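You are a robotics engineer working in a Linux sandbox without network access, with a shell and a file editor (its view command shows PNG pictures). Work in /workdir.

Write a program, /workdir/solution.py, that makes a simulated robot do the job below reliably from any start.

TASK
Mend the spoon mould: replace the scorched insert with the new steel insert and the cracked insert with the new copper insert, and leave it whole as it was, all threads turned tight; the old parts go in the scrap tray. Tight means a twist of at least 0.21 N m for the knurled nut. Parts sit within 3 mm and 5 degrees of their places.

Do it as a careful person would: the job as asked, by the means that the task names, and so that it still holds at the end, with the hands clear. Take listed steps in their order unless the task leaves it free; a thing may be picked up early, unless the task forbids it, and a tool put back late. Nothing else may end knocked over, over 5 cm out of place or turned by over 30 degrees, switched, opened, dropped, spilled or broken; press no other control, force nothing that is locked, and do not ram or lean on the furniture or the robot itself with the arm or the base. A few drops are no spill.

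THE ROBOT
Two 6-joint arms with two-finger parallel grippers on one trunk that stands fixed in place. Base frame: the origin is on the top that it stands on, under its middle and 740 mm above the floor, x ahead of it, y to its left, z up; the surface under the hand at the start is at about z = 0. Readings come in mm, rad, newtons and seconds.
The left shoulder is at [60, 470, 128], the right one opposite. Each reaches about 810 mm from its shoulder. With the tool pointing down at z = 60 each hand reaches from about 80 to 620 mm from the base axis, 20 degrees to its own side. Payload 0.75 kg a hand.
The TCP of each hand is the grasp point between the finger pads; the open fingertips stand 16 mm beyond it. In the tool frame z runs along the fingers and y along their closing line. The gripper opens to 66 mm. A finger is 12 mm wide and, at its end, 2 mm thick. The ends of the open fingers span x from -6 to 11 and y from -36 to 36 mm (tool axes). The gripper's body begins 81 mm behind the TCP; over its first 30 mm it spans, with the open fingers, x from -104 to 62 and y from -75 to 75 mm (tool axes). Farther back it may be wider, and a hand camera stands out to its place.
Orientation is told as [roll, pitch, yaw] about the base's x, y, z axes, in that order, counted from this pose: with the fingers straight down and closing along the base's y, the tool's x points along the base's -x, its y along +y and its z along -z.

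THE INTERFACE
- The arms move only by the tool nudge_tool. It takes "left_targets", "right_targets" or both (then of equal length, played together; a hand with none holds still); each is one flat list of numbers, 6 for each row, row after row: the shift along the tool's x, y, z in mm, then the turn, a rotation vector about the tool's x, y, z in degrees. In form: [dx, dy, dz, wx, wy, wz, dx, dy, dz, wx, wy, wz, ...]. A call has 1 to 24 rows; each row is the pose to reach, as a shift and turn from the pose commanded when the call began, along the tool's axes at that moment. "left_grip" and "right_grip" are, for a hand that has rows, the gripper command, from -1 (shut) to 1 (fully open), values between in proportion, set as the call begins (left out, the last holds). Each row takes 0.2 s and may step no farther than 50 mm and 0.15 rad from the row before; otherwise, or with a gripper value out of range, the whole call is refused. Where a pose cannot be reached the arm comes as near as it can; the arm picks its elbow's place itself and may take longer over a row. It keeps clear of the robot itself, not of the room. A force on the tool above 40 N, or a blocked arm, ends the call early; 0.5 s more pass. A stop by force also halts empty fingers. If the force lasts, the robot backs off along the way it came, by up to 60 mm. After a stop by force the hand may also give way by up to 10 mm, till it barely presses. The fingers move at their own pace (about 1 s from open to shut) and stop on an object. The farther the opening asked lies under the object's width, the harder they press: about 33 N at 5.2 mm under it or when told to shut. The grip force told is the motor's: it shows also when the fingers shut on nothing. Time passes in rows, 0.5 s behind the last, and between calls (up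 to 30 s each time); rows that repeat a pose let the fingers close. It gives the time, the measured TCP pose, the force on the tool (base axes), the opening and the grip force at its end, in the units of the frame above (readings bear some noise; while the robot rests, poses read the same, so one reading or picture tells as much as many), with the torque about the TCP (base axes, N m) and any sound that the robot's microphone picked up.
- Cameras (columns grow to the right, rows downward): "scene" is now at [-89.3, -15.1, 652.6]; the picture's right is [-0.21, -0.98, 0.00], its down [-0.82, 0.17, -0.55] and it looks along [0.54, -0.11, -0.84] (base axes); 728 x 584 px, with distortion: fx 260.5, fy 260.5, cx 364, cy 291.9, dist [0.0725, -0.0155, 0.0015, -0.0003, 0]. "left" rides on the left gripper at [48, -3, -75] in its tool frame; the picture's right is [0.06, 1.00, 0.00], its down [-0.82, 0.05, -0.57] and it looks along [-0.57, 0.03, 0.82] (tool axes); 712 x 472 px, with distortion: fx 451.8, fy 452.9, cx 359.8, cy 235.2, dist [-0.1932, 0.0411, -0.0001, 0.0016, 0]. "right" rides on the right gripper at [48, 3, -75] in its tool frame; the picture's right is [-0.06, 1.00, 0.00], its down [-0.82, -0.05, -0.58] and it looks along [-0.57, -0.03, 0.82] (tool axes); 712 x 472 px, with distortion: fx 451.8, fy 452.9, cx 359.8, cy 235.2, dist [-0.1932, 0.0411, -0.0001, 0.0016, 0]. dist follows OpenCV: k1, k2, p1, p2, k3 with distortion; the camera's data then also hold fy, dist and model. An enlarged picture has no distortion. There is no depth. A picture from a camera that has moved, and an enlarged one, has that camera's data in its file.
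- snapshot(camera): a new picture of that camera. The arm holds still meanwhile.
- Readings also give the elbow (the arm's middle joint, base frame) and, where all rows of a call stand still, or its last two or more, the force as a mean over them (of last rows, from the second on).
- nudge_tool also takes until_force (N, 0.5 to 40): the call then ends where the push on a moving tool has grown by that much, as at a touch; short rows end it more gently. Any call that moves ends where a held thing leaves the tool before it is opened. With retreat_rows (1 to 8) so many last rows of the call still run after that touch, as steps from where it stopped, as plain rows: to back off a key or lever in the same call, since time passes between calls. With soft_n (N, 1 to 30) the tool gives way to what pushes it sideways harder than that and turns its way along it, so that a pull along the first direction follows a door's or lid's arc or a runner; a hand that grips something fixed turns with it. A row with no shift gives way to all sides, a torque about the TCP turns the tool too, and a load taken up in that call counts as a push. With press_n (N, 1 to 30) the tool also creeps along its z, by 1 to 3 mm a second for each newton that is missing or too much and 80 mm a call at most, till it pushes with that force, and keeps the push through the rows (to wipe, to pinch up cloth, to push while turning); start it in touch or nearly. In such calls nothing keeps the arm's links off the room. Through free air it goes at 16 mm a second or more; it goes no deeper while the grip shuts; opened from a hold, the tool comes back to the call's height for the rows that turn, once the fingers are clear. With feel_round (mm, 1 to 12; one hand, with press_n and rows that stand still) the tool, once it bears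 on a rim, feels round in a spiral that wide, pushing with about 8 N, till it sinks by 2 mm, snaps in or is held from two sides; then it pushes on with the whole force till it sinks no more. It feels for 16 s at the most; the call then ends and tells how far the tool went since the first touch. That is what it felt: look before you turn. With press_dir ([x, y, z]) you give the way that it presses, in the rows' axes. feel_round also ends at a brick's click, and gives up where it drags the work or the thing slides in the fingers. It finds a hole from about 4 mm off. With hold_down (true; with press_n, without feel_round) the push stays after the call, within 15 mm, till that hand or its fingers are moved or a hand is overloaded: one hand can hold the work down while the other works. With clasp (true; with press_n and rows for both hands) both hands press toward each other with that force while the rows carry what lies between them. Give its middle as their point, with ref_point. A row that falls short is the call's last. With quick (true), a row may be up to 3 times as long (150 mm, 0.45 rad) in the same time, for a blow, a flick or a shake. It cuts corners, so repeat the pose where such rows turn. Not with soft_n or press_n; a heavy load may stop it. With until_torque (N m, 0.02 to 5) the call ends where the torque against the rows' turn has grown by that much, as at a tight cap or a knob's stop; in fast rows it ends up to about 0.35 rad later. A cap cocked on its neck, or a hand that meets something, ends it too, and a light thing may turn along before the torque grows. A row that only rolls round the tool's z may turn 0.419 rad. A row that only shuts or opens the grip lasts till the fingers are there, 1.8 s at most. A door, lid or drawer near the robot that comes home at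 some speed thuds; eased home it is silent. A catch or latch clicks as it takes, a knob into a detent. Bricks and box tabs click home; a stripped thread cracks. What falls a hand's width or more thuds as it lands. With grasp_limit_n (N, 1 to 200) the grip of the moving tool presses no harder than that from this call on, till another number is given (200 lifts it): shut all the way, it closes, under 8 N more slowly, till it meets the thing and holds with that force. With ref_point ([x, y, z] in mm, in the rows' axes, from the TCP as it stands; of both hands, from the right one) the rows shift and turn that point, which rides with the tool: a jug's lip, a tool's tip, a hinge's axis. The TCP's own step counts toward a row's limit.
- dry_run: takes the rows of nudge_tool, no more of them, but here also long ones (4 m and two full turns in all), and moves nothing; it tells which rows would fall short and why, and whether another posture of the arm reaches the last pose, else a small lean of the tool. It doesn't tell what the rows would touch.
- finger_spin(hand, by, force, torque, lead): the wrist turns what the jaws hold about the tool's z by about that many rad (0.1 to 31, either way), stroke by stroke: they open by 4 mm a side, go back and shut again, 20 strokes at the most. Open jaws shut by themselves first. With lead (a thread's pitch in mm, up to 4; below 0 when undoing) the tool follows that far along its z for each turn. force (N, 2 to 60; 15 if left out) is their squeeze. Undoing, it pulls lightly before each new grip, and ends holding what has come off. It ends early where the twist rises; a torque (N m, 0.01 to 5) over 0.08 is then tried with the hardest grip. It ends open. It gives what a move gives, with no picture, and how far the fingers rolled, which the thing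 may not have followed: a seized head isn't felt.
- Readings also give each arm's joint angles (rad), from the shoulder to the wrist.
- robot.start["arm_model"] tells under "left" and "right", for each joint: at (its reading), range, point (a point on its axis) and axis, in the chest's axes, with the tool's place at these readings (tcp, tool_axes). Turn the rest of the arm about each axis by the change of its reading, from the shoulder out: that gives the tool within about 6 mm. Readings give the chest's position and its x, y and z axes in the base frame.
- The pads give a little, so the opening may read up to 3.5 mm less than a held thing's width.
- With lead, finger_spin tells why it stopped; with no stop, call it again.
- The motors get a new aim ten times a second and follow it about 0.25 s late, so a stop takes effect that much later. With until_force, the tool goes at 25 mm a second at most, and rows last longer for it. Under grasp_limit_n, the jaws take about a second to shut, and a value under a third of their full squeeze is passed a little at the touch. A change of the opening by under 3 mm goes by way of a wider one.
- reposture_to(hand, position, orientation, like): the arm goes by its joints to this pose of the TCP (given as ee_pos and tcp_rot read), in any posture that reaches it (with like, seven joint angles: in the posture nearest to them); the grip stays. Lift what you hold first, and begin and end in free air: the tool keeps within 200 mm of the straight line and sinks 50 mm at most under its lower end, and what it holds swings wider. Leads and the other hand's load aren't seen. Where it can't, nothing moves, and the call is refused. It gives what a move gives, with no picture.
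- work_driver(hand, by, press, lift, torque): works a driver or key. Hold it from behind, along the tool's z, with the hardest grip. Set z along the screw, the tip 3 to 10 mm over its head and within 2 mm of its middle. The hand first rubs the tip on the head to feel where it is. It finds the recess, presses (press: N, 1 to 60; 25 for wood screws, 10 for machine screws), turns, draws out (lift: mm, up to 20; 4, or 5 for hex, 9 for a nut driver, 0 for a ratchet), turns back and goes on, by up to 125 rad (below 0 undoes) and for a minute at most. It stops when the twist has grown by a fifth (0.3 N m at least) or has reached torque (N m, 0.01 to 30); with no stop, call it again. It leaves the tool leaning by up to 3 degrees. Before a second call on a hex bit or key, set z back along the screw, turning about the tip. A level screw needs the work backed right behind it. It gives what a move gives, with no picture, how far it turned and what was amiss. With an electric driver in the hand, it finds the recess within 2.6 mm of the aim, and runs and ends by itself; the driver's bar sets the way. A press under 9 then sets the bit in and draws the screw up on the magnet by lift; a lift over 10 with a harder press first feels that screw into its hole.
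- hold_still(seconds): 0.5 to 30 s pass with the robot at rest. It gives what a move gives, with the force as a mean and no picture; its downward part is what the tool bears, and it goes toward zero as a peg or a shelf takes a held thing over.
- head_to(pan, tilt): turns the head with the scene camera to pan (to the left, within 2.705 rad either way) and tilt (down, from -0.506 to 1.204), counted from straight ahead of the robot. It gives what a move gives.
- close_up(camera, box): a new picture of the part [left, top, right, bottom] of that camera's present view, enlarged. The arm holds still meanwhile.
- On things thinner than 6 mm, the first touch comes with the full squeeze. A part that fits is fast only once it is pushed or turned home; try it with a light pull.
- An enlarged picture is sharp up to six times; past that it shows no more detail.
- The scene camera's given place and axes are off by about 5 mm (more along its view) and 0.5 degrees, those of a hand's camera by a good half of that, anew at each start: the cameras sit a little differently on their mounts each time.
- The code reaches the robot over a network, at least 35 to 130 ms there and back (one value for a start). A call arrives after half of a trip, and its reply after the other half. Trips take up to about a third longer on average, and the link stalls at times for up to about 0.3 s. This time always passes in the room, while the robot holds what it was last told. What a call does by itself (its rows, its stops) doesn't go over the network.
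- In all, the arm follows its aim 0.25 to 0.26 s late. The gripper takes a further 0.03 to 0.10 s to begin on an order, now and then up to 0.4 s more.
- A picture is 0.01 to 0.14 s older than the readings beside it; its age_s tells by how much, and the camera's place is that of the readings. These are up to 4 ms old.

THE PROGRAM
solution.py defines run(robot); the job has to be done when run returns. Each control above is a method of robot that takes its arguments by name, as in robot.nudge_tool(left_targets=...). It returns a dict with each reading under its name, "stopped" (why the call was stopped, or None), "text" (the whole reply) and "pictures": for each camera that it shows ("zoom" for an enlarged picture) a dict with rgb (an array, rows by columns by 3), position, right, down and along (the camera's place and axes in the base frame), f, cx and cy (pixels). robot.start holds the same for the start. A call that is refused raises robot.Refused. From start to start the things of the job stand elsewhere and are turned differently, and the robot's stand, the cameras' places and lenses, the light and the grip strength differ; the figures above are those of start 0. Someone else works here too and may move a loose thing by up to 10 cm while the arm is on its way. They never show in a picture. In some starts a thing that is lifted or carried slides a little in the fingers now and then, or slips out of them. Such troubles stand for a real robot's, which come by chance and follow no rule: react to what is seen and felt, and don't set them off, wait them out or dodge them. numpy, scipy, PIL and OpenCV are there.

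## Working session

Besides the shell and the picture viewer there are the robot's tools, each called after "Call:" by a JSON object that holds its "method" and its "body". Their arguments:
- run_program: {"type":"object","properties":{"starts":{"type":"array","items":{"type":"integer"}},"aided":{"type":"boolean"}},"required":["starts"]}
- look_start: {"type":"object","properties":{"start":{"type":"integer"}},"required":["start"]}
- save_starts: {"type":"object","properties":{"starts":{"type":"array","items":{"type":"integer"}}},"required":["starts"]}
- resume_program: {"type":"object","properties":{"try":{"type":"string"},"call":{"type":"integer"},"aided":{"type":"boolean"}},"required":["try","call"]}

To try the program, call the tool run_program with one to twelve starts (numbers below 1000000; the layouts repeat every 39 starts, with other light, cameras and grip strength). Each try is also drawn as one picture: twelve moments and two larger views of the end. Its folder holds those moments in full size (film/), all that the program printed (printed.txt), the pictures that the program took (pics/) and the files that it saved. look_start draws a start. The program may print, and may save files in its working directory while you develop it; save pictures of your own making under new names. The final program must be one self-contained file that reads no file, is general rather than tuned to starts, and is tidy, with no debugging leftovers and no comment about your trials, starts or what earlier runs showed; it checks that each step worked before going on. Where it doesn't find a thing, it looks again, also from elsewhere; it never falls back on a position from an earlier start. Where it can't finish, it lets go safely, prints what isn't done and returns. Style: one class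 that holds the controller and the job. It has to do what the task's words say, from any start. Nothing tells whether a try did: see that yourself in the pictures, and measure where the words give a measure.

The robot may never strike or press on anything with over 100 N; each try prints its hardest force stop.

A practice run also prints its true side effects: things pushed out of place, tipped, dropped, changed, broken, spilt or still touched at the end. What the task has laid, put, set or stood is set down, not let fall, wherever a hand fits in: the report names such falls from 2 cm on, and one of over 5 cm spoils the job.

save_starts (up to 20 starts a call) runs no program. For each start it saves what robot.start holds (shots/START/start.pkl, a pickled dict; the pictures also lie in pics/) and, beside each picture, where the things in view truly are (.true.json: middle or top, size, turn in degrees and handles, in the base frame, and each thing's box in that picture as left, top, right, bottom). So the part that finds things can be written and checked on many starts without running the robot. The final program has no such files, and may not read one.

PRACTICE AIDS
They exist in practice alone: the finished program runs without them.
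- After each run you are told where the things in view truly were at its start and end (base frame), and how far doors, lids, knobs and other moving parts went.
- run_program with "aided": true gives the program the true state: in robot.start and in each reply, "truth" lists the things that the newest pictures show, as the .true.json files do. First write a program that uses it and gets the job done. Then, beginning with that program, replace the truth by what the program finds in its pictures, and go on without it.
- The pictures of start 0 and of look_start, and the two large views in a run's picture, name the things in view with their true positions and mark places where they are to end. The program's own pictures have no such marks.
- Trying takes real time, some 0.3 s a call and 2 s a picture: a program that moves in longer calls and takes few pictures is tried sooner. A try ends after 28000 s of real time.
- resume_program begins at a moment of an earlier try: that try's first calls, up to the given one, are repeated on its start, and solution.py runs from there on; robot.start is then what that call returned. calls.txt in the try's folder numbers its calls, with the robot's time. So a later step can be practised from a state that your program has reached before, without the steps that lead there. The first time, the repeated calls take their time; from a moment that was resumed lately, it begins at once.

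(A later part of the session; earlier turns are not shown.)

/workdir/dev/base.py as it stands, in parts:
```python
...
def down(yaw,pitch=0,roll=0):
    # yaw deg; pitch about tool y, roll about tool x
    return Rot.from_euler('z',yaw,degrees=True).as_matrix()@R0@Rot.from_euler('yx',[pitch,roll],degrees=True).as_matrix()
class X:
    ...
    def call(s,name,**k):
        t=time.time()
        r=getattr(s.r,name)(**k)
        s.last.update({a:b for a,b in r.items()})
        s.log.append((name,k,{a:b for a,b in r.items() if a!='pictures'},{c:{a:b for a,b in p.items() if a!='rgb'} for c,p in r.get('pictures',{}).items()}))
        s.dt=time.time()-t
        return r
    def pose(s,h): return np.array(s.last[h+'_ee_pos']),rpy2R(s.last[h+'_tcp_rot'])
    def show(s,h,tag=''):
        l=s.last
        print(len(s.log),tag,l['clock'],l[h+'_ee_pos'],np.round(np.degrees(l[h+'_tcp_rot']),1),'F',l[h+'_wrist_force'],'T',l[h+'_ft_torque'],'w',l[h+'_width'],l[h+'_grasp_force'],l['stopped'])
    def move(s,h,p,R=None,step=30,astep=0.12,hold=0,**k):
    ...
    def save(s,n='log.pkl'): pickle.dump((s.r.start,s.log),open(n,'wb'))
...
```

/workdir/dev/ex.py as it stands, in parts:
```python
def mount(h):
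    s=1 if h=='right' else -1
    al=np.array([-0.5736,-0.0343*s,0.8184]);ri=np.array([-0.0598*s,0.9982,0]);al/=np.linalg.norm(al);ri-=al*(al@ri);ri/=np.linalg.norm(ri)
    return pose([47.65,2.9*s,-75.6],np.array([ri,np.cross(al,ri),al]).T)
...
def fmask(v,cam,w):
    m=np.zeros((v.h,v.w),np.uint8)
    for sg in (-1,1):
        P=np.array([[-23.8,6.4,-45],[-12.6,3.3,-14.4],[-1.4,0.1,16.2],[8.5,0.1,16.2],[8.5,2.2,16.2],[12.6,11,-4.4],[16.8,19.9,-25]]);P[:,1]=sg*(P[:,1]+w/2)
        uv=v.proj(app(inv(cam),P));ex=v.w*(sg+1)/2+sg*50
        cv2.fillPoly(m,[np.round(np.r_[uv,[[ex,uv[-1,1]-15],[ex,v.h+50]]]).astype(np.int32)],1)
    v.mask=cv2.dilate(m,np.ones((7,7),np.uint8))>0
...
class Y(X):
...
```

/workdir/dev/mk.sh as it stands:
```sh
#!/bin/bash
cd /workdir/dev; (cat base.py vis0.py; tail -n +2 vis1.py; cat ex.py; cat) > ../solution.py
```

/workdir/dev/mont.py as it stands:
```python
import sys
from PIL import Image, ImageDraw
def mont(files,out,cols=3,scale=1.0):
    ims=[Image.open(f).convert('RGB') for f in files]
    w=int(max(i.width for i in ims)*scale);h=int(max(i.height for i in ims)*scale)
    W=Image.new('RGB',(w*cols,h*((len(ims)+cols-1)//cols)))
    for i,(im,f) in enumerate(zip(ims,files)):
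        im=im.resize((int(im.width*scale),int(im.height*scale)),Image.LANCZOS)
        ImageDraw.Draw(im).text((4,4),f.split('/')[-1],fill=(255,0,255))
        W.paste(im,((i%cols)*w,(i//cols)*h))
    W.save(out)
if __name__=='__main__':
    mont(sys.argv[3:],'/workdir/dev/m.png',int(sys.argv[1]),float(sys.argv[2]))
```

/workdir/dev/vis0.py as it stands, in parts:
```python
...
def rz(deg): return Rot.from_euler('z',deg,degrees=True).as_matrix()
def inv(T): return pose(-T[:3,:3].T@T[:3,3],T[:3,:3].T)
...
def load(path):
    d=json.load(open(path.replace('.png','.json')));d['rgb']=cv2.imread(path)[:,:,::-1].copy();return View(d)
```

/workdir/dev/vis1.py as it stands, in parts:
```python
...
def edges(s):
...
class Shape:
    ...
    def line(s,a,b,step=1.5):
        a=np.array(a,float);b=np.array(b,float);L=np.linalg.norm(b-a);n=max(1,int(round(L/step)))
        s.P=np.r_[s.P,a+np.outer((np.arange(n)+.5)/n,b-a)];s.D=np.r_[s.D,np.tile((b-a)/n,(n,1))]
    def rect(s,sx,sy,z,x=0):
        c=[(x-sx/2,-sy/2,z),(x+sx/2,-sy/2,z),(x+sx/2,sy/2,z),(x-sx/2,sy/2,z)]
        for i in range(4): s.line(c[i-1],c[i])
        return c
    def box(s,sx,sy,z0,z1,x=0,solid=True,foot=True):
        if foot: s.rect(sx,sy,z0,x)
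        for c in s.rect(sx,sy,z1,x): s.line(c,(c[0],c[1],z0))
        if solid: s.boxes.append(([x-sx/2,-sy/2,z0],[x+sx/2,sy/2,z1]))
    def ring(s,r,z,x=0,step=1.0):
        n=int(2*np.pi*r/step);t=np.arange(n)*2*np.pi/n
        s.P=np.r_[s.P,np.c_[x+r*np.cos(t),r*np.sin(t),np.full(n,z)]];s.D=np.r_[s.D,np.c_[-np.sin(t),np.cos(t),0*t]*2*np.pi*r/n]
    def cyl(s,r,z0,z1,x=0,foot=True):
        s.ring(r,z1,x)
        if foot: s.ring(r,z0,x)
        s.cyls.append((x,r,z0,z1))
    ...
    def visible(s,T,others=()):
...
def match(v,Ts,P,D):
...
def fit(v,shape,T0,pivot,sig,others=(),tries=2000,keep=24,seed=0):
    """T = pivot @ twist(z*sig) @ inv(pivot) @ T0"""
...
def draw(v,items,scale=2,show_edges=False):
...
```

View /workdir/dev/m1.png

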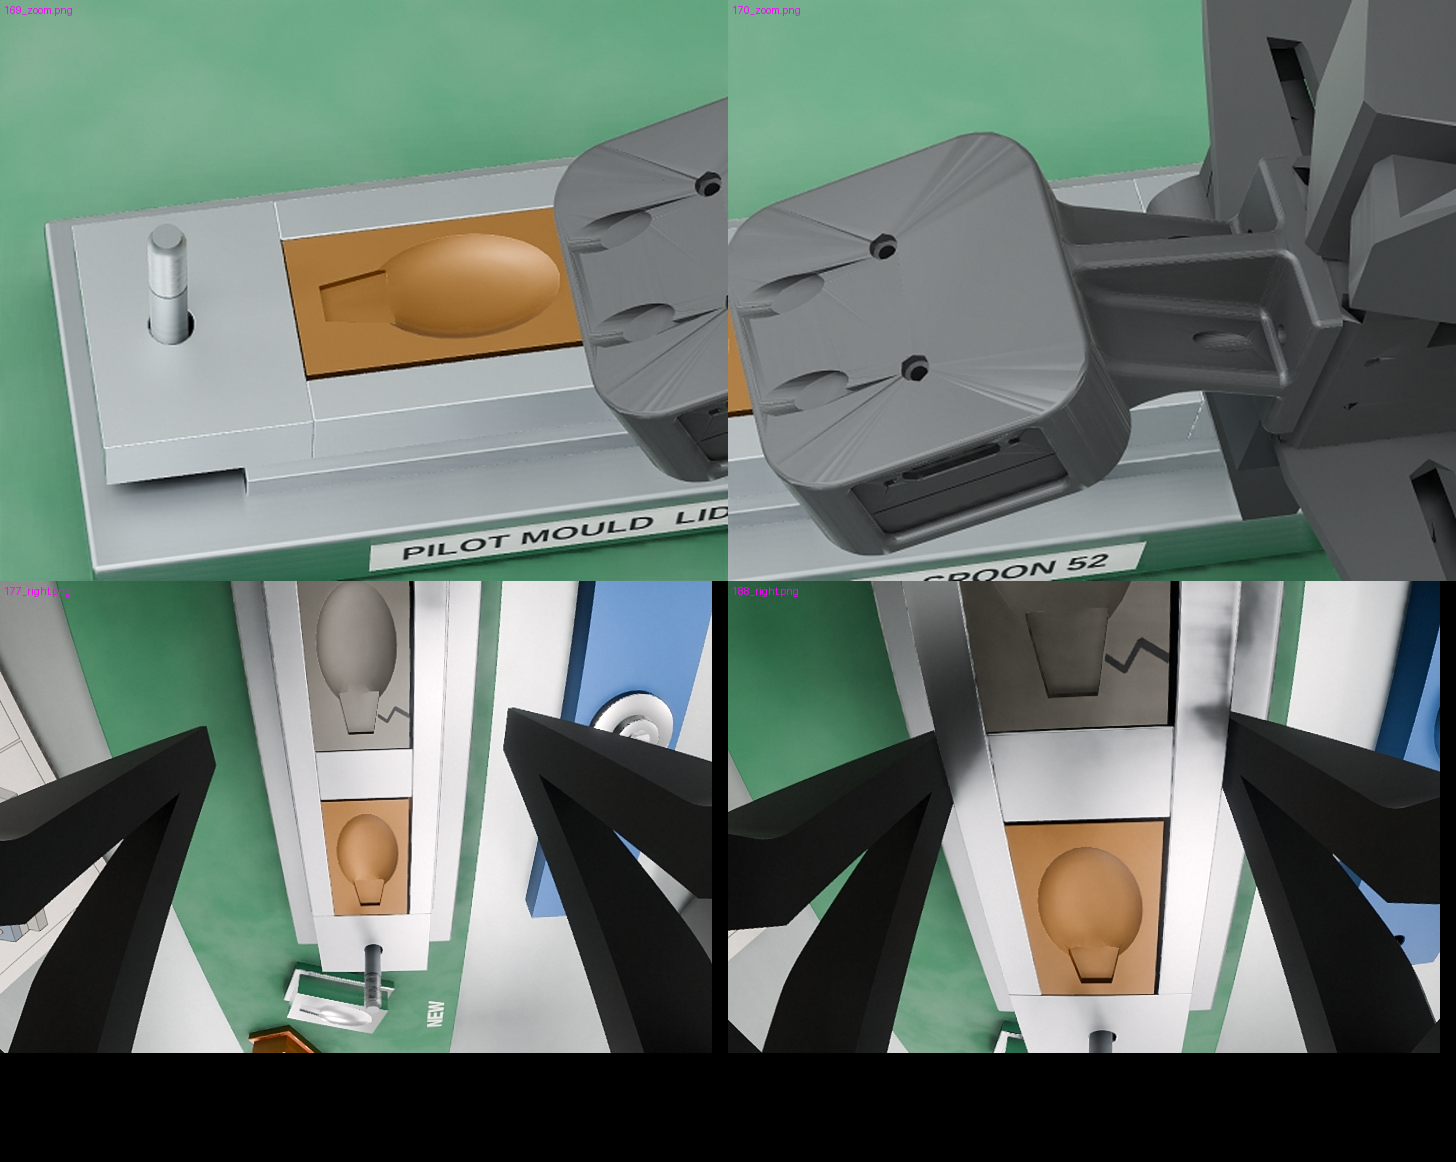

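View /workdir/dev/m.png

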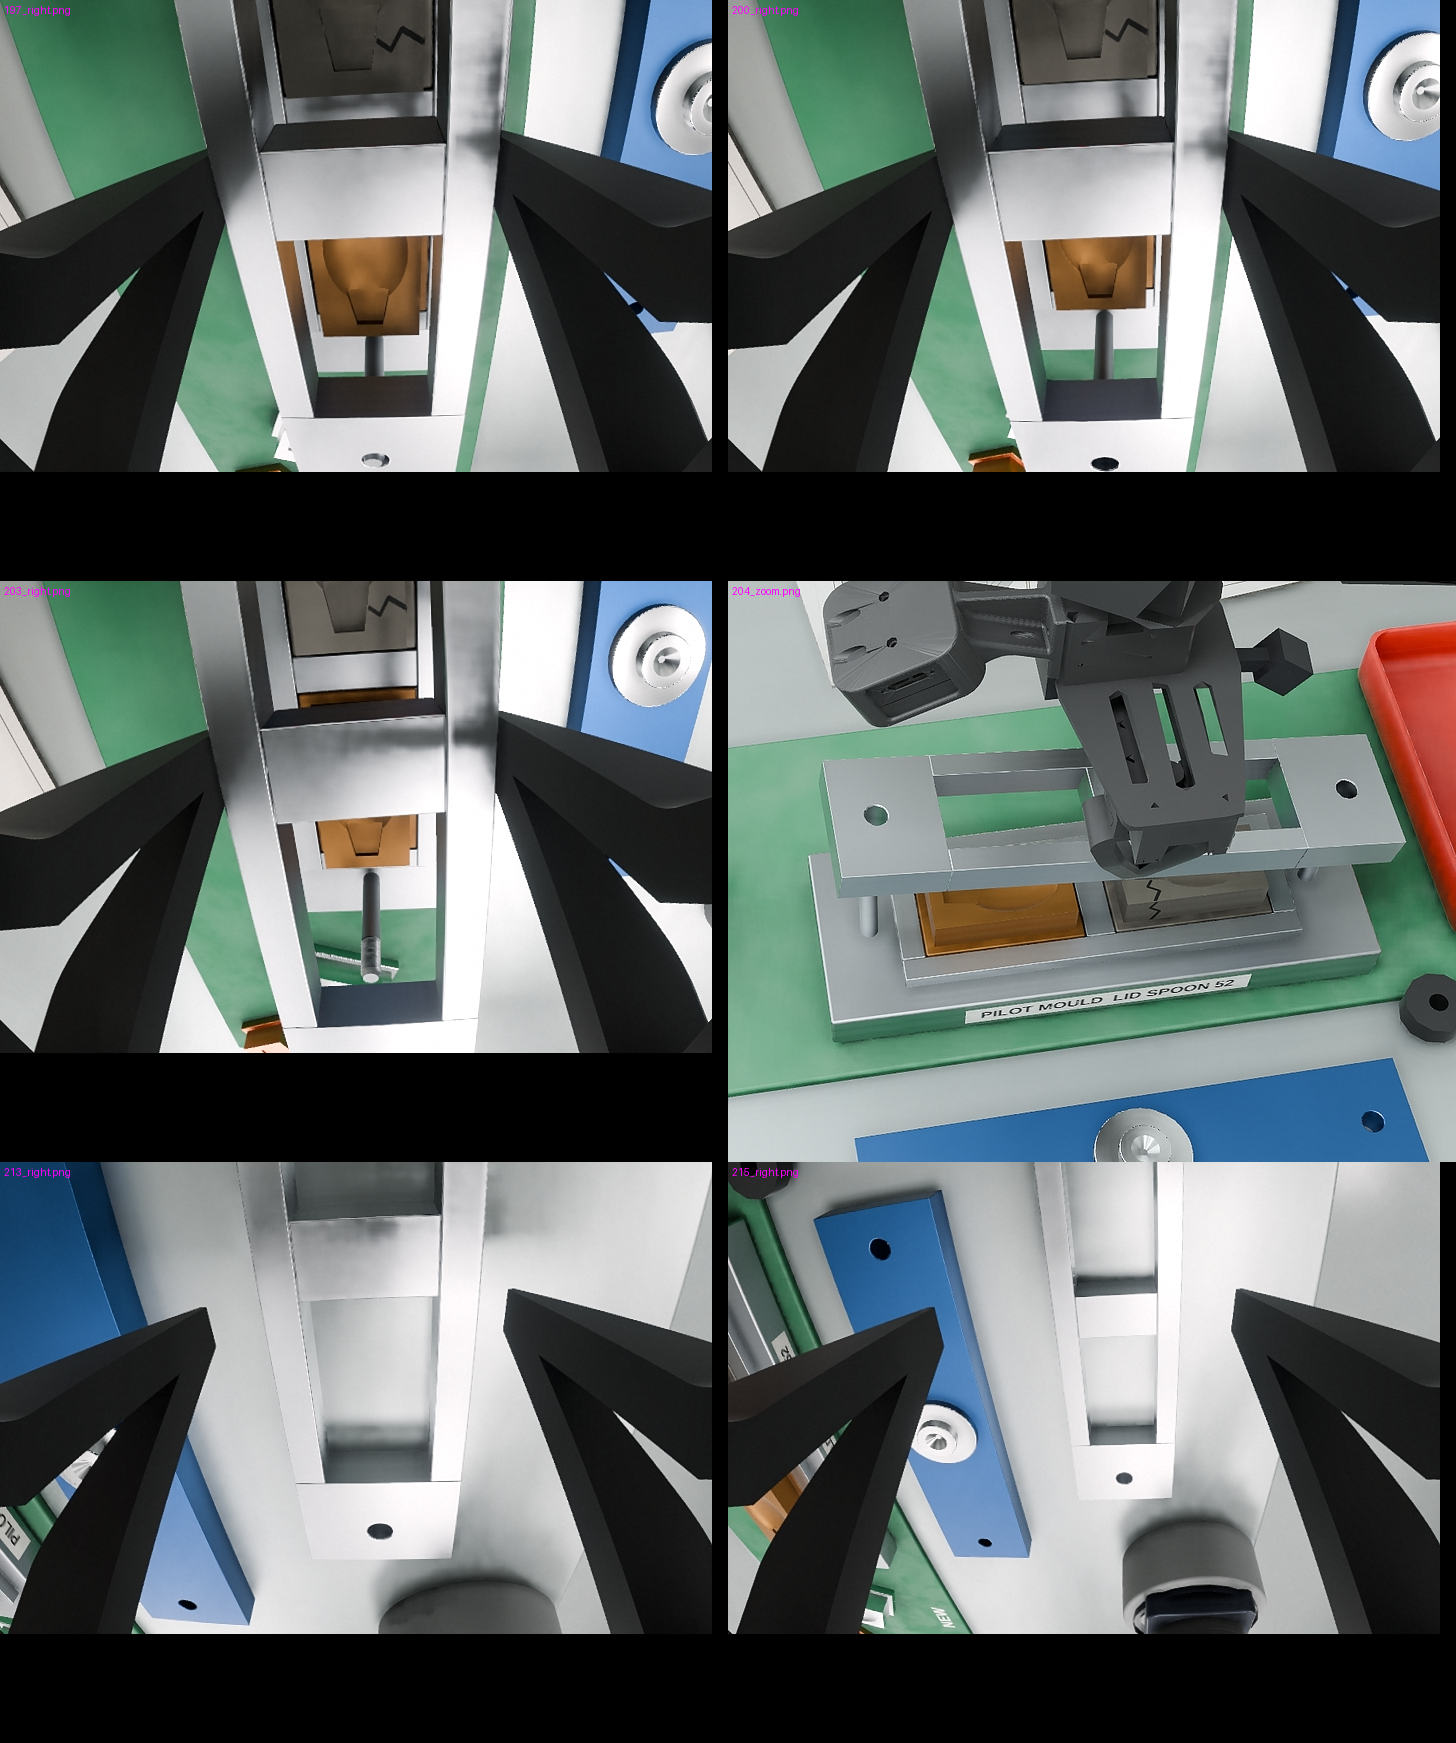

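```bash
cd /workdir/dev; cat > geo.py <<'E'
import sys,pickle
from vis1 import *
from base import *
exec(open('ex.py').read())
np.set_printoptions(suppress=True,linewidth=200,precision=2)
RUN='../runs/009_start6/pics/'
cam=mount('right');cam[:3,3]+=[-1.8,.7,.6]
def poly(s,pts,z,close=False):
    for i in range(0 if close else 1,len(pts)): s.line((*pts[i-1],z),(*pts[i],z),1.0)
def insert(s,p,x=0,z=0,seated=True):
    s.box(p['fl'],p['fw'],z,z+p['fh'],x,foot=not seated,solid=not seated) if not seated else s.rect(p['fl'],p['fw'],z+p['fh'],x)
    s.box(p['bl'],p['bw'],z+p['fh'],z+p['h'],x)
    t0=np.pi-np.arcsin(p['n1']/p['eb']);t=np.linspace(-t0,t0,40)
    poly(s,list(zip(x+p['ec']+p['ea']*np.cos(t),p['eb']*np.sin(t))),z+p['h'])
    xe=x+p['ec']+p['ea']*np.cos(t0)
    poly(s,[(xe,p['n1']),(x+p['nx'],p['n0']),(x+p['nx'],-p['n0']),(xe,-p['n1'])],z+p['h'])
def bol(p):
    s=Shape();s.box(250,90,0,p['bz']);s.box(p['kl'],p['kw'],p['bz'],p['kz'])
    for x in (-1,1):
        s.rect(p['pl'],p['pw'],p['kz'],x*p['px']);s.cyl(p['sr'],p['bz'],p['sz']-1,x*p['sx']);s.ring(p['sr']-1,p['sz'],x*p['sx'])
        insert(s,p,x*p['px'],22)
    for y in (-1,1):
        s.line((-p['kl']/2,y*p['pw']/2,p['kz']),(-p['px']-p['pl']/2,y*p['pw']/2,p['kz']));s.line((p['kl']/2,y*p['pw']/2,p['kz']),(p['px']+p['pl']/2,y*p['pw']/2,p['kz']))
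    return s
P=dict(bz=20,kl=180,kw=60,kz=29,pl=73.6,pw=43.6,px=43,sr=4,sz=79,sx=102,fl=72,fw=42,fh=7,bl=64,bw=34,h=23,ec=6,ea=20,eb=12.5,n1=7,n0=5,nx=-25)
def get(n):
    v=load(RUN+n+'.png')
    if 'right' in n: fmask(v,cam,66)
    edges(v);return v
def T0(v,n,M):
    if 'right' in n:
        W=v.T@inv(mount('right'));W=pose(W[:3,3]+[6,1.5,-3.5],Rot.from_rotvec(np.radians([-2.6,-2.2,2.3])).as_matrix()@W[:3,:3]);return inv(W@cam)@M
    return inv(v.T)@M
def first(v,n,sh,M):
    T=T0(v,n,M)
    if 'right' in n: return fit(v,sh,T,inv(cam),[4,4,4,2,2,2],tries=4000)
    return fit(v,sh,T,T,[6,6,6,.7,.7,1.5],tries=4000)
def scan(P,build,views,Ts,keys,steps):
    for st in steps:
        for k in keys:
            vals=P[k]+st*np.array([-2,-1,0,1,2]);sc=[]
            for val in vals:
                sh=build({**P,k:val});t=0
                for v,T in zip(views,Ts):
                    Pp,D=sh.visible(T);Pc,uv,n,r,d2,w,seen=match(v,T[None],Pp,D);t+=(w*np.exp(-d2/(2*max(.7,st*2)**2))).sum()/seen.sum()
                sc.append(t)
            P[k]=round(float(vals[int(np.argmax(sc))]),2)
        sh=build(P)
        for i,v in enumerate(views):
            Ts[i],s_,_=fit(v,sh,Ts[i],Ts[i],[1,1,1,.5,.5,.5],tries=50,keep=4);print(round(s_,2),end=' ')
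        print(P)
if __name__=='__main__':
    names=['216_zoom','217_zoom','218_zoom','220_right','223_right','225_right','227_right','229_right','232_right']
    M=pose([265,-150,6],rz(-90));views=[get(n) for n in names];sh=bol(P);Ts=[]
    for v,n in zip(views,names):
        T,sc,sd=first(v,n,sh,M);Ts.append(T);print(n,sc)
    scan(P,bol,views,Ts,[k for k in P if k not in('px','fl','fw','sx','fh')],[1,.5,.3,.2,.1])
    sh=bol(P)
    for i in (1,4,6):
        cv2.imwrite(f'o{i}.png',draw(views[i],[(sh,Ts[i])])[:,:,::-1])
E
time python3 geo.py; python3 mont.py 1 1 o1.png o4.png
```

```text
216_zoom 0.6945059430183262
217_zoom 0.634349272351023
218_zoom 0.5947723473219371
220_right 0.6039097190102427
223_right 0.5755472703307959
225_right 0.5814365646906848
227_right 0.7213773140024768
229_right 0.7080625219352336
232_right 0.6874169873364632
0.8 0.71 0.72 0.65 0.65 0.65 0.8 0.78 0.74 {'bz': 21.0, 'kl': 180.0, 'kw': 62.0, 'kz': 29.0, 'pl': 73.6, 'pw': 43.6, 'px': 43, 'sr': 4.0, 'sz': 79.0, 'sx': 102, 'fl': 72, 'fw': 42, 'fh': 7, 'bl': 64.0, 'bw': 34.0, 'h': 23.0, 'ec': 6.0, 'ea': 20.0, 'eb': 12.5, 'n1': 7.0, 'n0': 5.0, 'nx': -26.0}
0.81 0.68 0.68 0.69 0.73 0.67 0.85 0.83 0.79 {'bz': 21.0, 'kl': 180.0, 'kw': 62.5, 'kz': 29.5, 'pl': 73.6, 'pw': 44.1, 'px': 43, 'sr': 4.0, 'sz': 79.5, 'sx': 102, 'fl': 72, 'fw': 42, 'fh': 7, 'bl': 64.0, 'bw': 34.0, 'h': 23.0, 'ec': 6.0, 'ea': 20.0, 'eb': 13.0, 'n1': 7.0, 'n0': 4.5, 'nx': -26.0}
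0.82 0.71 0.7 0.7 0.73 0.69 0.87 0.85 0.81 {'bz': 21.0, 'kl': 180.0, 'kw': 62.8, 'kz': 29.2, 'pl': 73.6, 'pw': 43.8, 'px': 43, 'sr': 4.0, 'sz': 79.8, 'sx': 102, 'fl': 72, 'fw': 42, 'fh': 7, 'bl': 64.0, 'bw': 34.0, 'h': 23.0, 'ec': 5.7, 'ea': 20.0, 'eb': 13.0, 'n1': 7.0, 'n0': 4.5, 'nx': -26.0}
0.83 0.73 0.72 0.7 0.72 0.68 0.87 0.86 0.82 {'bz': 21.0, 'kl': 180.2, 'kw': 62.6, 'kz': 29.2, 'pl': 73.6, 'pw': 44.0, 'px': 43, 'sr': 4.0, 'sz': 79.6, 'sx': 102, 'fl': 72, 'fw': 42, 'fh': 7, 'bl': 64.0, 'bw': 34.2, 'h': 23.0, 'ec': 5.5, 'ea': 20.4, 'eb': 13.0, 'n1': 7.2, 'n0': 4.5, 'nx': -26.0}
0.83 0.73 0.73 0.71 0.73 0.68 0.87 0.87 0.83 {'bz': 21.0, 'kl': 180.2, 'kw': 62.7, 'kz': 29.2, 'pl': 73.5, 'pw': 44.0, 'px': 43, 'sr': 3.9, 'sz': 79.6, 'sx': 102, 'fl': 72, 'fw': 42, 'fh': 7, 'bl': 64.0, 'bw': 34.2, 'h': 23.0, 'ec': 5.3, 'ea': 20.5, 'eb': 13.0, 'n1': 7.0, 'n0': 4.5, 'nx': -26.0}
real	0m15.087s
user	0m14.896s
sys	0m0.368s
```

View /workdir/dev/m.png

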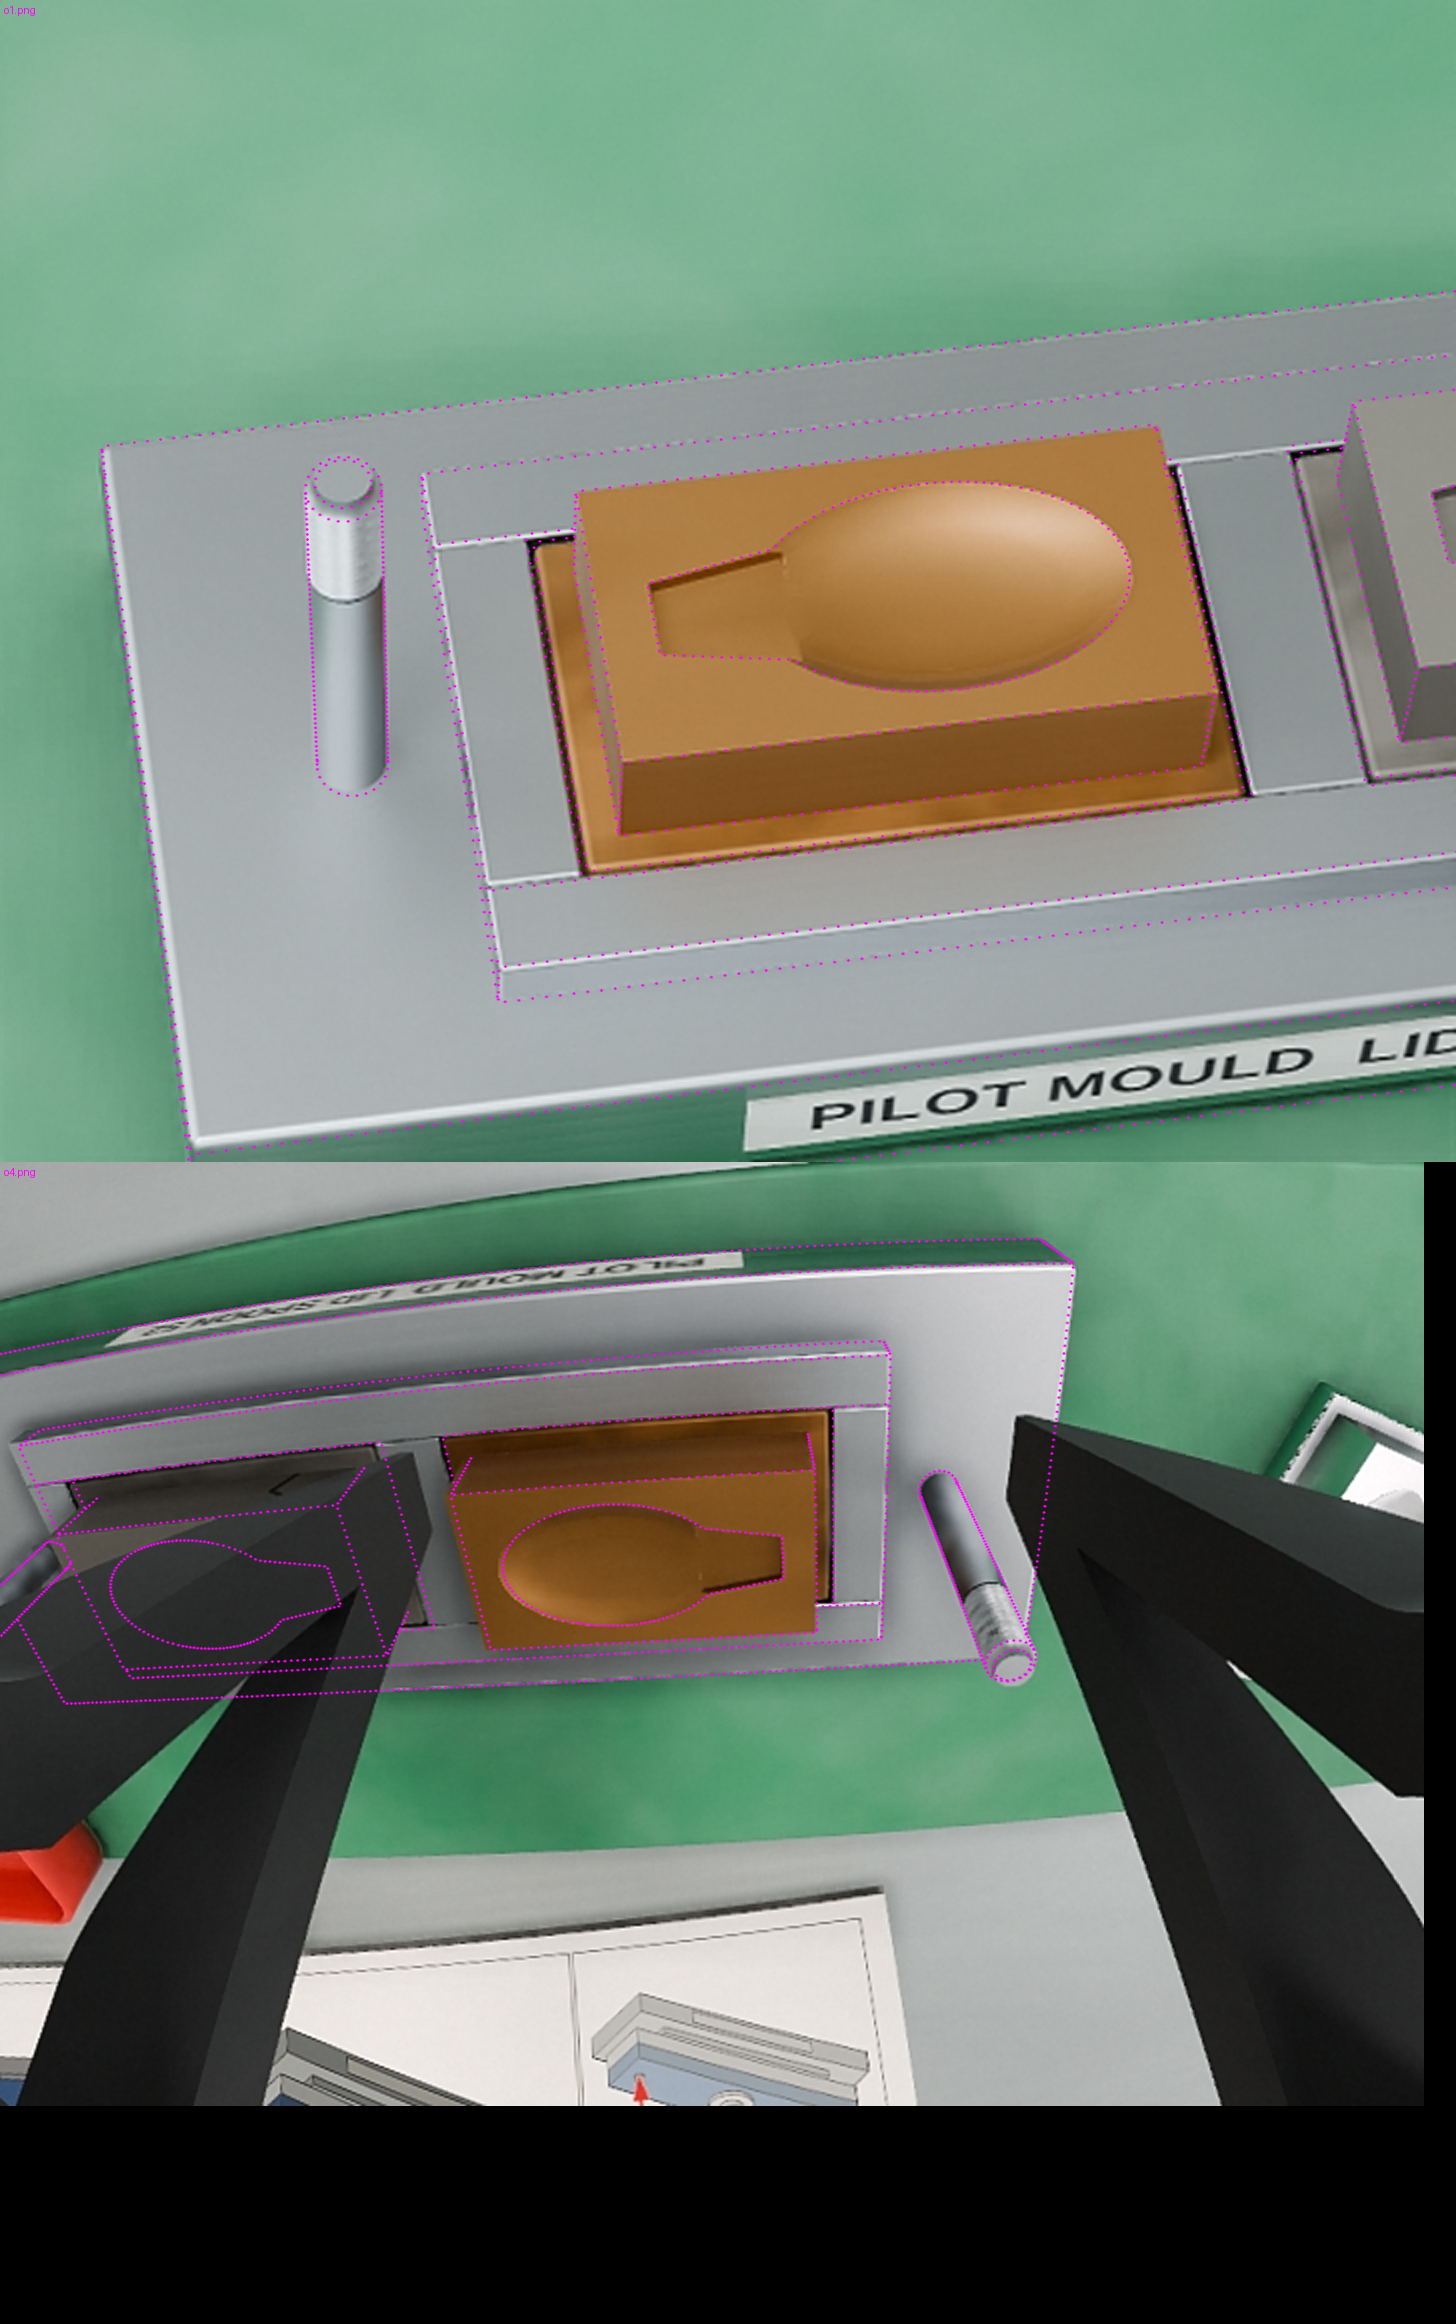

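```bash
cd /workdir/dev; cat > geo2.py <<'E'
from geo import *
import geo
def frame(p):
    s=Shape();s.box(p['l'],p['w'],0,16,solid=False)
    for x in (-1,1):
        s.box(p['wl'],p['ww'],0,16,x*43,solid=False);s.ring(p['hr'],16,x*102)
        e=43+p['wl']/2
        s.boxes.append(([min(x*e,x*120),-28,0],[max(x*e,x*120),28,16]))
        s.boxes.append(([-120,min(x*p['ww']/2,x*28),0],[120,max(x*p['ww']/2,x*28),16]))
        for y in (-1,1): s.line((x*e,y*p['ww']/2,16),(x*e,y*28,16))
    s.boxes.append(([-43+p['wl']/2,-28,0],[43-p['wl']/2,28,16]))
    return s
def plate(p):
    s=Shape();s.box(p['l'],p['w'],0,16)
    for x in (-1,1): s.ring(p['hr'],16,x*102)
    s.cyl(p['r1'],16,p['z1']);s.cyl(p['r2'],p['z1'],p['z2'])
    s.ring(p['r3'],p['z2'])
    return s
if __name__=='__main__':
    P=dict(l=240,w=56,wl=65.6,ww=35.6,hr=5)
    names=['213_right','215_right','204_zoom'];Ms=[pose([47,-212,0],rz(-90))]*2+[pose([263,-151,96],rz(-89)@Rot.from_euler('y',5,degrees=True).as_matrix())]
    views=[get(n) for n in names];sh=frame(P);Ts=[]
    for v,n,M in zip(views,names,Ms):
        T,sc,sd=first(v,n,sh,M) if 'right' in n else fit(v,sh,inv(v.T)@M,inv(v.T)@M,[6,6,6,4,6,2],tries=20000,keep=60)
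        Ts.append(T);print(n,sc)
    scan(P,frame,views,Ts,list(P),[.5,.3,.2,.1]);sh=frame(P)
    for i in (0,2): cv2.imwrite(f'o{i}.png',draw(views[i],[(sh,Ts[i])],1)[:,:,::-1])
    P=dict(l=240,w=56,hr=5,r1=20,z1=19,r2=10,z2=25,r3=6)
    names=['165_right','167_right','215_right','232_right'];M=pose([145,-149,0],rz(-90))
    views=[get(n) for n in names];sh=plate(P);Ts=[]
    for v,n in zip(views,names):
        T,sc,sd=first(v,n,sh,M);Ts.append(T);print(n,sc)
    scan(P,plate,views,Ts,list(P),[1,.5,.3,.2,.1]);sh=plate(P)
    for i in (0,1): cv2.imwrite(f'p{i}.png',draw(views[i],[(sh,Ts[i])],1)[:,:,::-1])
E
time python3 geo2.py; python3 mont.py 2 1 o0.png o2.png p0.png p1.png ../runs/008_start6/pics/071_right.png ../runs/008_start6/pics/079_right.png
```

```text
213_right 0.7151537284361887
215_right 0.7935187691991176
204_zoom 0.7142572593461315
0.77 0.85 0.71 {'l': 240.0, 'w': 56.0, 'wl': 65.6, 'ww': 36.1, 'hr': 4.5}
0.77 0.85 0.71 {'l': 240.0, 'w': 56.0, 'wl': 65.6, 'ww': 36.1, 'hr': 4.8}
0.76 0.85 0.71 {'l': 240.0, 'w': 56.0, 'wl': 65.6, 'ww': 36.1, 'hr': 4.8}
0.77 0.85 0.71 {'l': 240.1, 'w': 56.0, 'wl': 65.7, 'ww': 36.2, 'hr': 4.7}
165_right 0.6971124197333821
167_right 0.8251348060789968
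215_right 0.8345628723708496
232_right 0.8496271709345072
0.86 0.93 0.89 0.95 {'l': 240.0, 'w': 56.0, 'hr': 5.0, 'r1': 21.0, 'z1': 20.0, 'r2': 11.0, 'z2': 25.0, 'r3': 6.0}
0.86 0.93 0.9 0.95 {'l': 240.0, 'w': 56.0, 'hr': 4.5, 'r1': 21.0, 'z1': 20.0, 'r2': 11.0, 'z2': 25.0, 'r3': 6.0}
0.87 0.94 0.89 0.94 {'l': 240.0, 'w': 56.0, 'hr': 4.8, 'r1': 21.0, 'z1': 19.7, 'r2': 11.0, 'z2': 25.3, 'r3': 6.0}
0.88 0.94 0.89 0.95 {'l': 240.0, 'w': 56.0, 'hr': 4.8, 'r1': 21.0, 'z1': 19.7, 'r2': 11.0, 'z2': 25.1, 'r3': 6.0}
0.89 0.94 0.9 0.95 {'l': 240.0, 'w': 56.0, 'hr': 4.7, 'r1': 20.9, 'z1': 19.7, 'r2': 11.0, 'z2': 25.0, 'r3': 5.9}
real	0m4.142s
user	0m3.851s
sys	0m0.507s
```

View /workdir/dev/m.png

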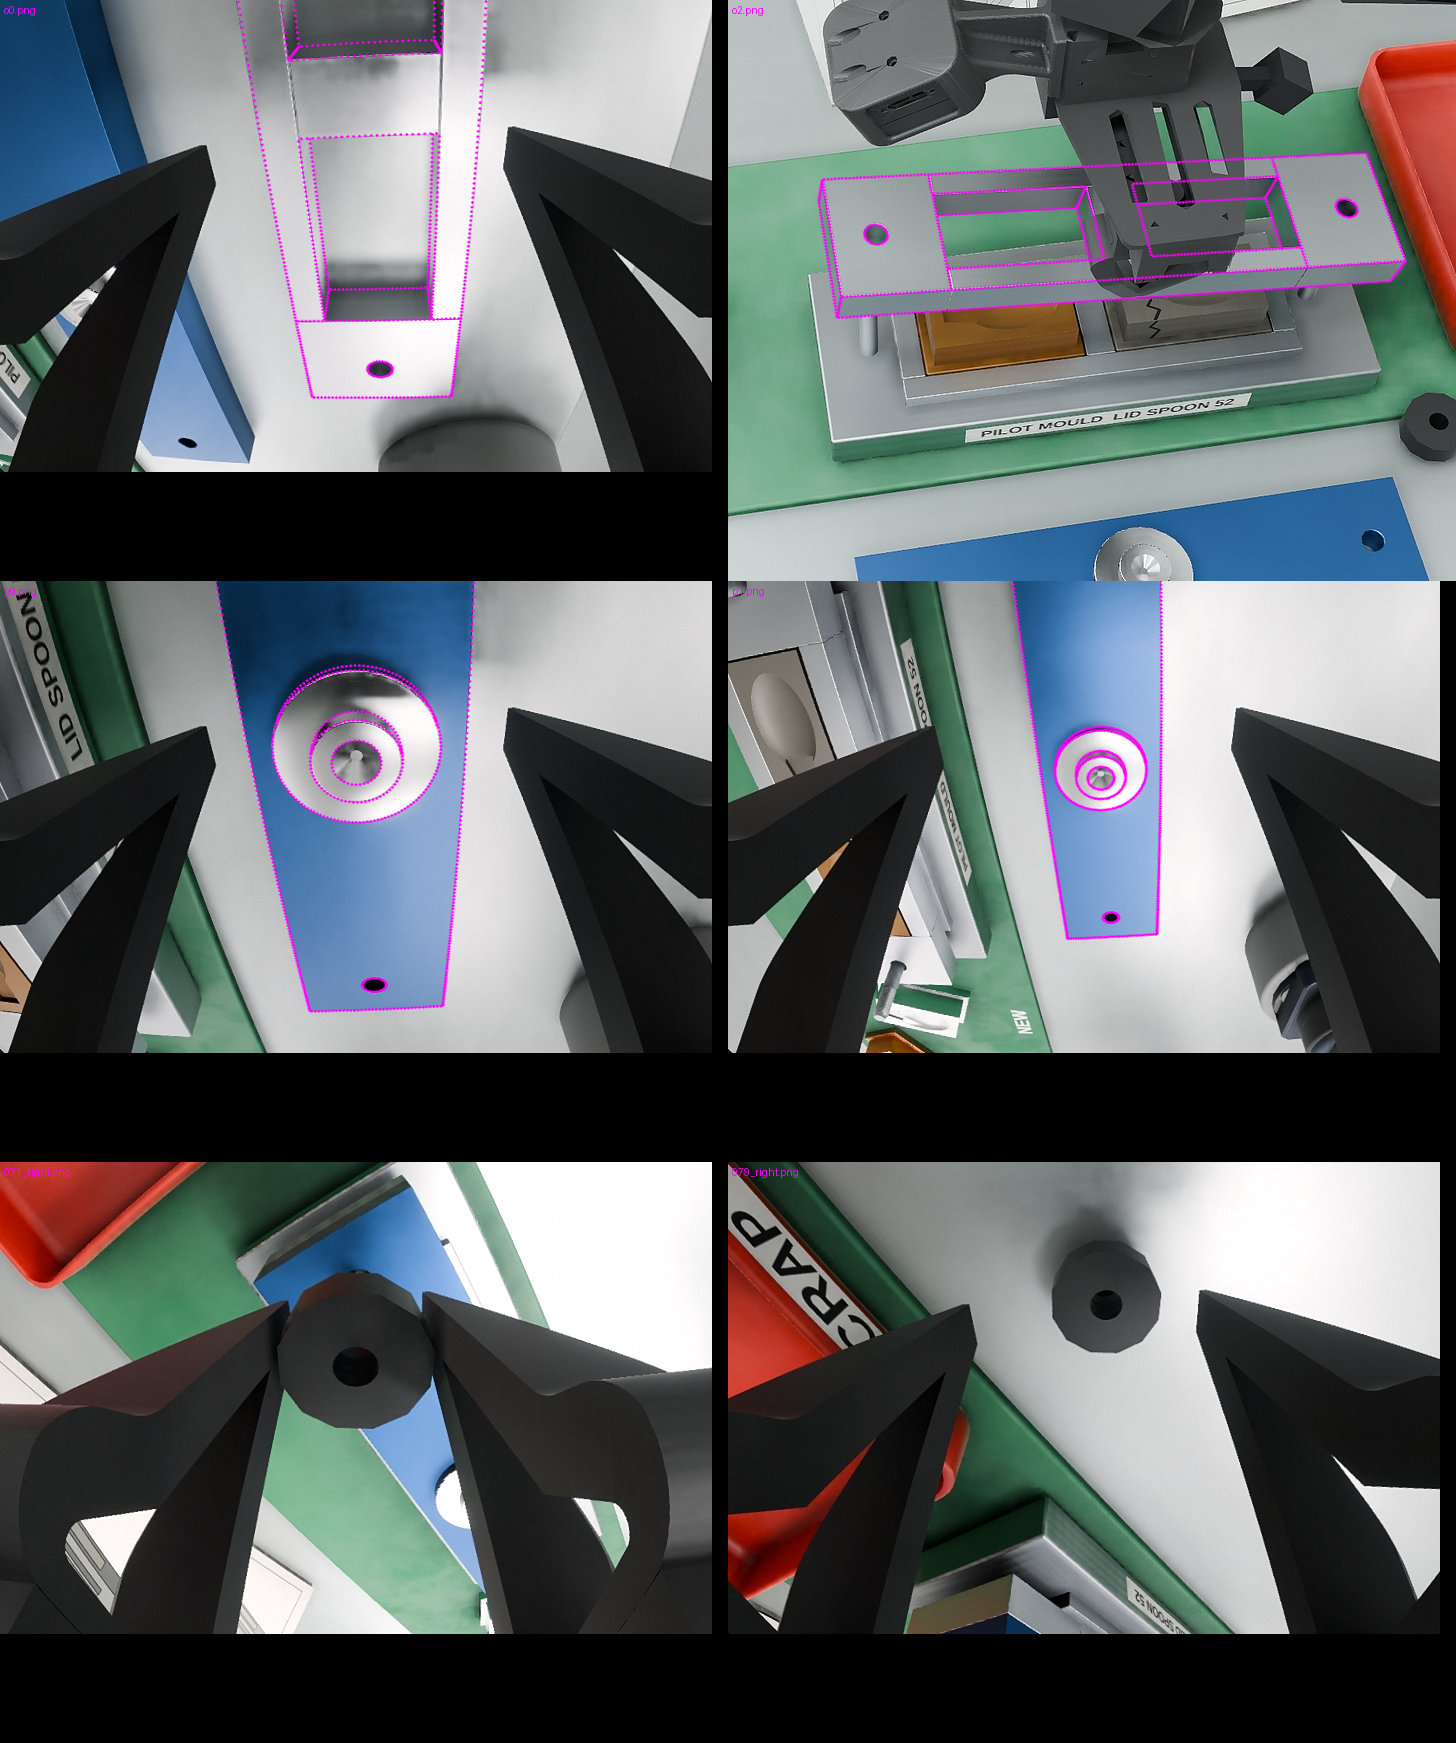

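```bash
cd /workdir/dev; ./mk.sh <<'E'
def run(robot):
    x=Y(robot);h='right';rng=np.random.default_rng(0)
    try:
        x.move(h,[290,-300,220],down(45));x.move(h,[262,-150,150],down(90))
        x.call('snapshot',camera=h)
        v=np.zeros(6)
        for i in range(90):
            if i%6==0: v=rng.normal(size=6)*[1.5,1.5,1.5,.4,.4,.4]
            p,R=x.pose(h)
            x.call('nudge_tool',right_targets=[float(a) for a in v]*3)
            if i%3==0 and i<60: x.call('snapshot',camera=h)
        for i in range(3): x.call('hold_still',seconds=2)
        for i in range(16):
            p=np.array([262,-150,170])+rng.uniform(-1,1,3)*[60,120,30]
            x.move(h,p,down(rng.uniform(0,120),rng.normal()*3,rng.normal()*3),hold=2)
        x.show(h)
    finally: x.save()
E
```

```text
(no output)
```

Call:
{"method": "run_program", "body": {"starts": [6,2], "aided": true}}

```text
start 6: the program ran to its end; ended at 160 s after 132 calls; force stops 0; side effects: none; picture: runs/010_start6/film.png
truly, at the start (base frame, mm): mould bolster middle [267.0, -149.0, 45.0], turned -90.0 degrees; steel insert middle [295.0, 53.0, 17.0], turned 159.0 degrees; copper insert middle [344.0, 149.0, 17.0], turned 114.0 degrees; retainer frame middle [267.0, -149.0, 43.0], turned -90.0 degrees; sprue plate middle [267.0, -149.0, 63.0], turned -90.0 degrees; knurled nut middle [267.0, -47.0, 75.0], turned -90.0 degrees; knurled nut middle [268.0, -251.0, 75.0], turned -90.0 degrees; mould scrap top [306.0, -376.0, 10.0], turned -89.0 degrees; scrap tray middle [306.0, -376.0, 21.0], turned -89.0 degrees; red spoon case middle [367.0, 350.0, 10.0], turned 178.0 degrees; mould leaflet middle [550.0, -245.0, 133.0], turned -82.0 degrees; yellow spoon case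 middle [488.0, 310.0, 10.0], turned -174.0 degrees; green spoon case middle [627.0, 410.0, 10.0], turned 172.0 degrees; blue t-shirt middle [331.0, -700.0, 22.0], its own corners (two of the hem, then the upper outer ends) [[491.0, -810.0, 40.0], [221.0, -801.0, 34.0], [174.0, -678.0, 20.0], [469.0, -654.0, 36.0]], the middle of its top edge [297.0, -576.0, 44.0], 23% lying open; laundry basket middle [335.0, -700.0, 25.0], turned -90.0 degrees; service board middle [303.0, -141.0, 3.0], turned -89.0 degrees
truly, at the end (base frame, mm): mould bolster middle [267.0, -149.0, 45.0], turned -90.0 degrees; steel insert middle [295.0, 53.0, 17.0], turned 159.0 degrees; copper insert middle [344.0, 149.0, 17.0], turned 114.0 degrees; retainer frame middle [267.0, -149.0, 43.0], turned -90.0 degrees; sprue plate middle [267.0, -149.0, 63.0], turned -90.0 degrees; knurled nut middle [267.0, -47.0, 75.0], turned -90.0 degrees; knurled nut middle [268.0, -251.0, 75.0], turned -90.0 degrees; mould scrap top [306.0, -376.0, 10.0], turned -89.0 degrees; service board middle [303.0, -141.0, 3.0], turned -89.0 degrees; red spoon case middle [367.0, 350.0, 10.0], turned 178.0 degrees; scrap tray middle [306.0, -376.0, 21.0], turned -89.0 degrees; yellow spoon case middle [488.0, 310.0, 10.0], turned -174.0 degrees; mould leaflet middle [550.0, -245.0, 133.0], turned -82.0 degrees; green spoon case middle [627.0, 410.0, 10.0], turned 172.0 degrees
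left mount 0.9960806414371924 [ 0.9 -0.8  1.2]
right mount 0.9484088311060941 [-1.8  0.7  0.6]
132  160.1 [221.4, -106.8, 172.1] [ 0.1  0.5 19.9] F [6.6, 13.1, 1.4] T [-0.19, 0.17, 0.03] w 66.0 0.1 None

start 2: the program ran to its end; ended at 165 s after 132 calls; force stops 0; side effects: none; picture: runs/010_start2/film.png
truly, at the start (base frame, mm): mould bolster middle [284.0, -46.0, 45.0], turned -89.0 degrees; steel insert middle [132.0, 20.0, 11.0], turned -67.0 degrees; copper insert middle [317.0, 275.0, 15.0], turned -147.0 degrees; retainer frame middle [284.0, -46.0, 43.0], turned -89.0 degrees; sprue plate middle [284.0, -46.0, 63.0], turned -89.0 degrees; knurled nut middle [283.0, 56.0, 75.0], turned -89.0 degrees; knurled nut middle [286.0, -148.0, 75.0], turned -89.0 degrees; mould scrap top [299.0, -301.0, 10.0], turned -86.0 degrees; service board middle [281.0, -66.0, 3.0], turned -86.0 degrees; blue t-shirt middle [331.0, -651.0, 22.0], its own corners (two of the hem, then the upper outer ends) [[490.0, -760.0, 40.0], [221.0, -751.0, 34.0], [174.0, -628.0, 20.0], [469.0, -605.0, 36.0]], the middle of its top edge [296.0, -526.0, 44.0], 23% lying open; laundry basket middle [335.0, -650.0, 25.0], turned -90.0 degrees; scrap tray middle [299.0, -301.0, 21.0], turned -86.0 degrees; mould leaflet middle [556.0, -152.0, 133.0], turned -86.0 degrees; yellow spoon case middle [488.0, 360.0, 10.0], turned -174.0 degrees; red spoon case middle [367.0, 400.0, 10.0], turned 178.0 degrees
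truly, at the end (base frame, mm): mould bolster middle [284.0, -46.0, 45.0], turned -89.0 degrees; steel insert middle [132.0, 20.0, 11.0], turned -67.0 degrees; copper insert middle [317.0, 275.0, 15.0], turned -147.0 degrees; retainer frame middle [284.0, -46.0, 43.0], turned -89.0 degrees; sprue plate middle [284.0, -46.0, 63.0], turned -89.0 degrees; knurled nut middle [283.0, 56.0, 75.0], turned -89.0 degrees; knurled nut middle [286.0, -148.0, 75.0], turned -89.0 degrees; mould scrap top [299.0, -301.0, 10.0], turned -86.0 degrees; service board middle [281.0, -66.0, 3.0], turned -86.0 degrees; scrap tray middle [299.0, -301.0, 21.0], turned -86.0 degrees; mould leaflet middle [556.0, -152.0, 133.0], turned -86.0 degrees; yellow spoon case middle [488.0, 360.0, 10.0], turned -174.0 degrees; red spoon case middle [367.0, 400.0, 10.0], turned 178.0 degrees
left mount 0.9680832233865313 [-1.4 -2.2 -3.7]
right mount 0.9743813106058052 [ 1.3 -1.5 -1.1]
132  165.3 [215.5, -104.7, 183.1] [ 2.2 -0.5 22.5] F [5.8, 12.3, 3.5] T [-0.28, 0.18, 0.02] w 66.0 0.1 None
```

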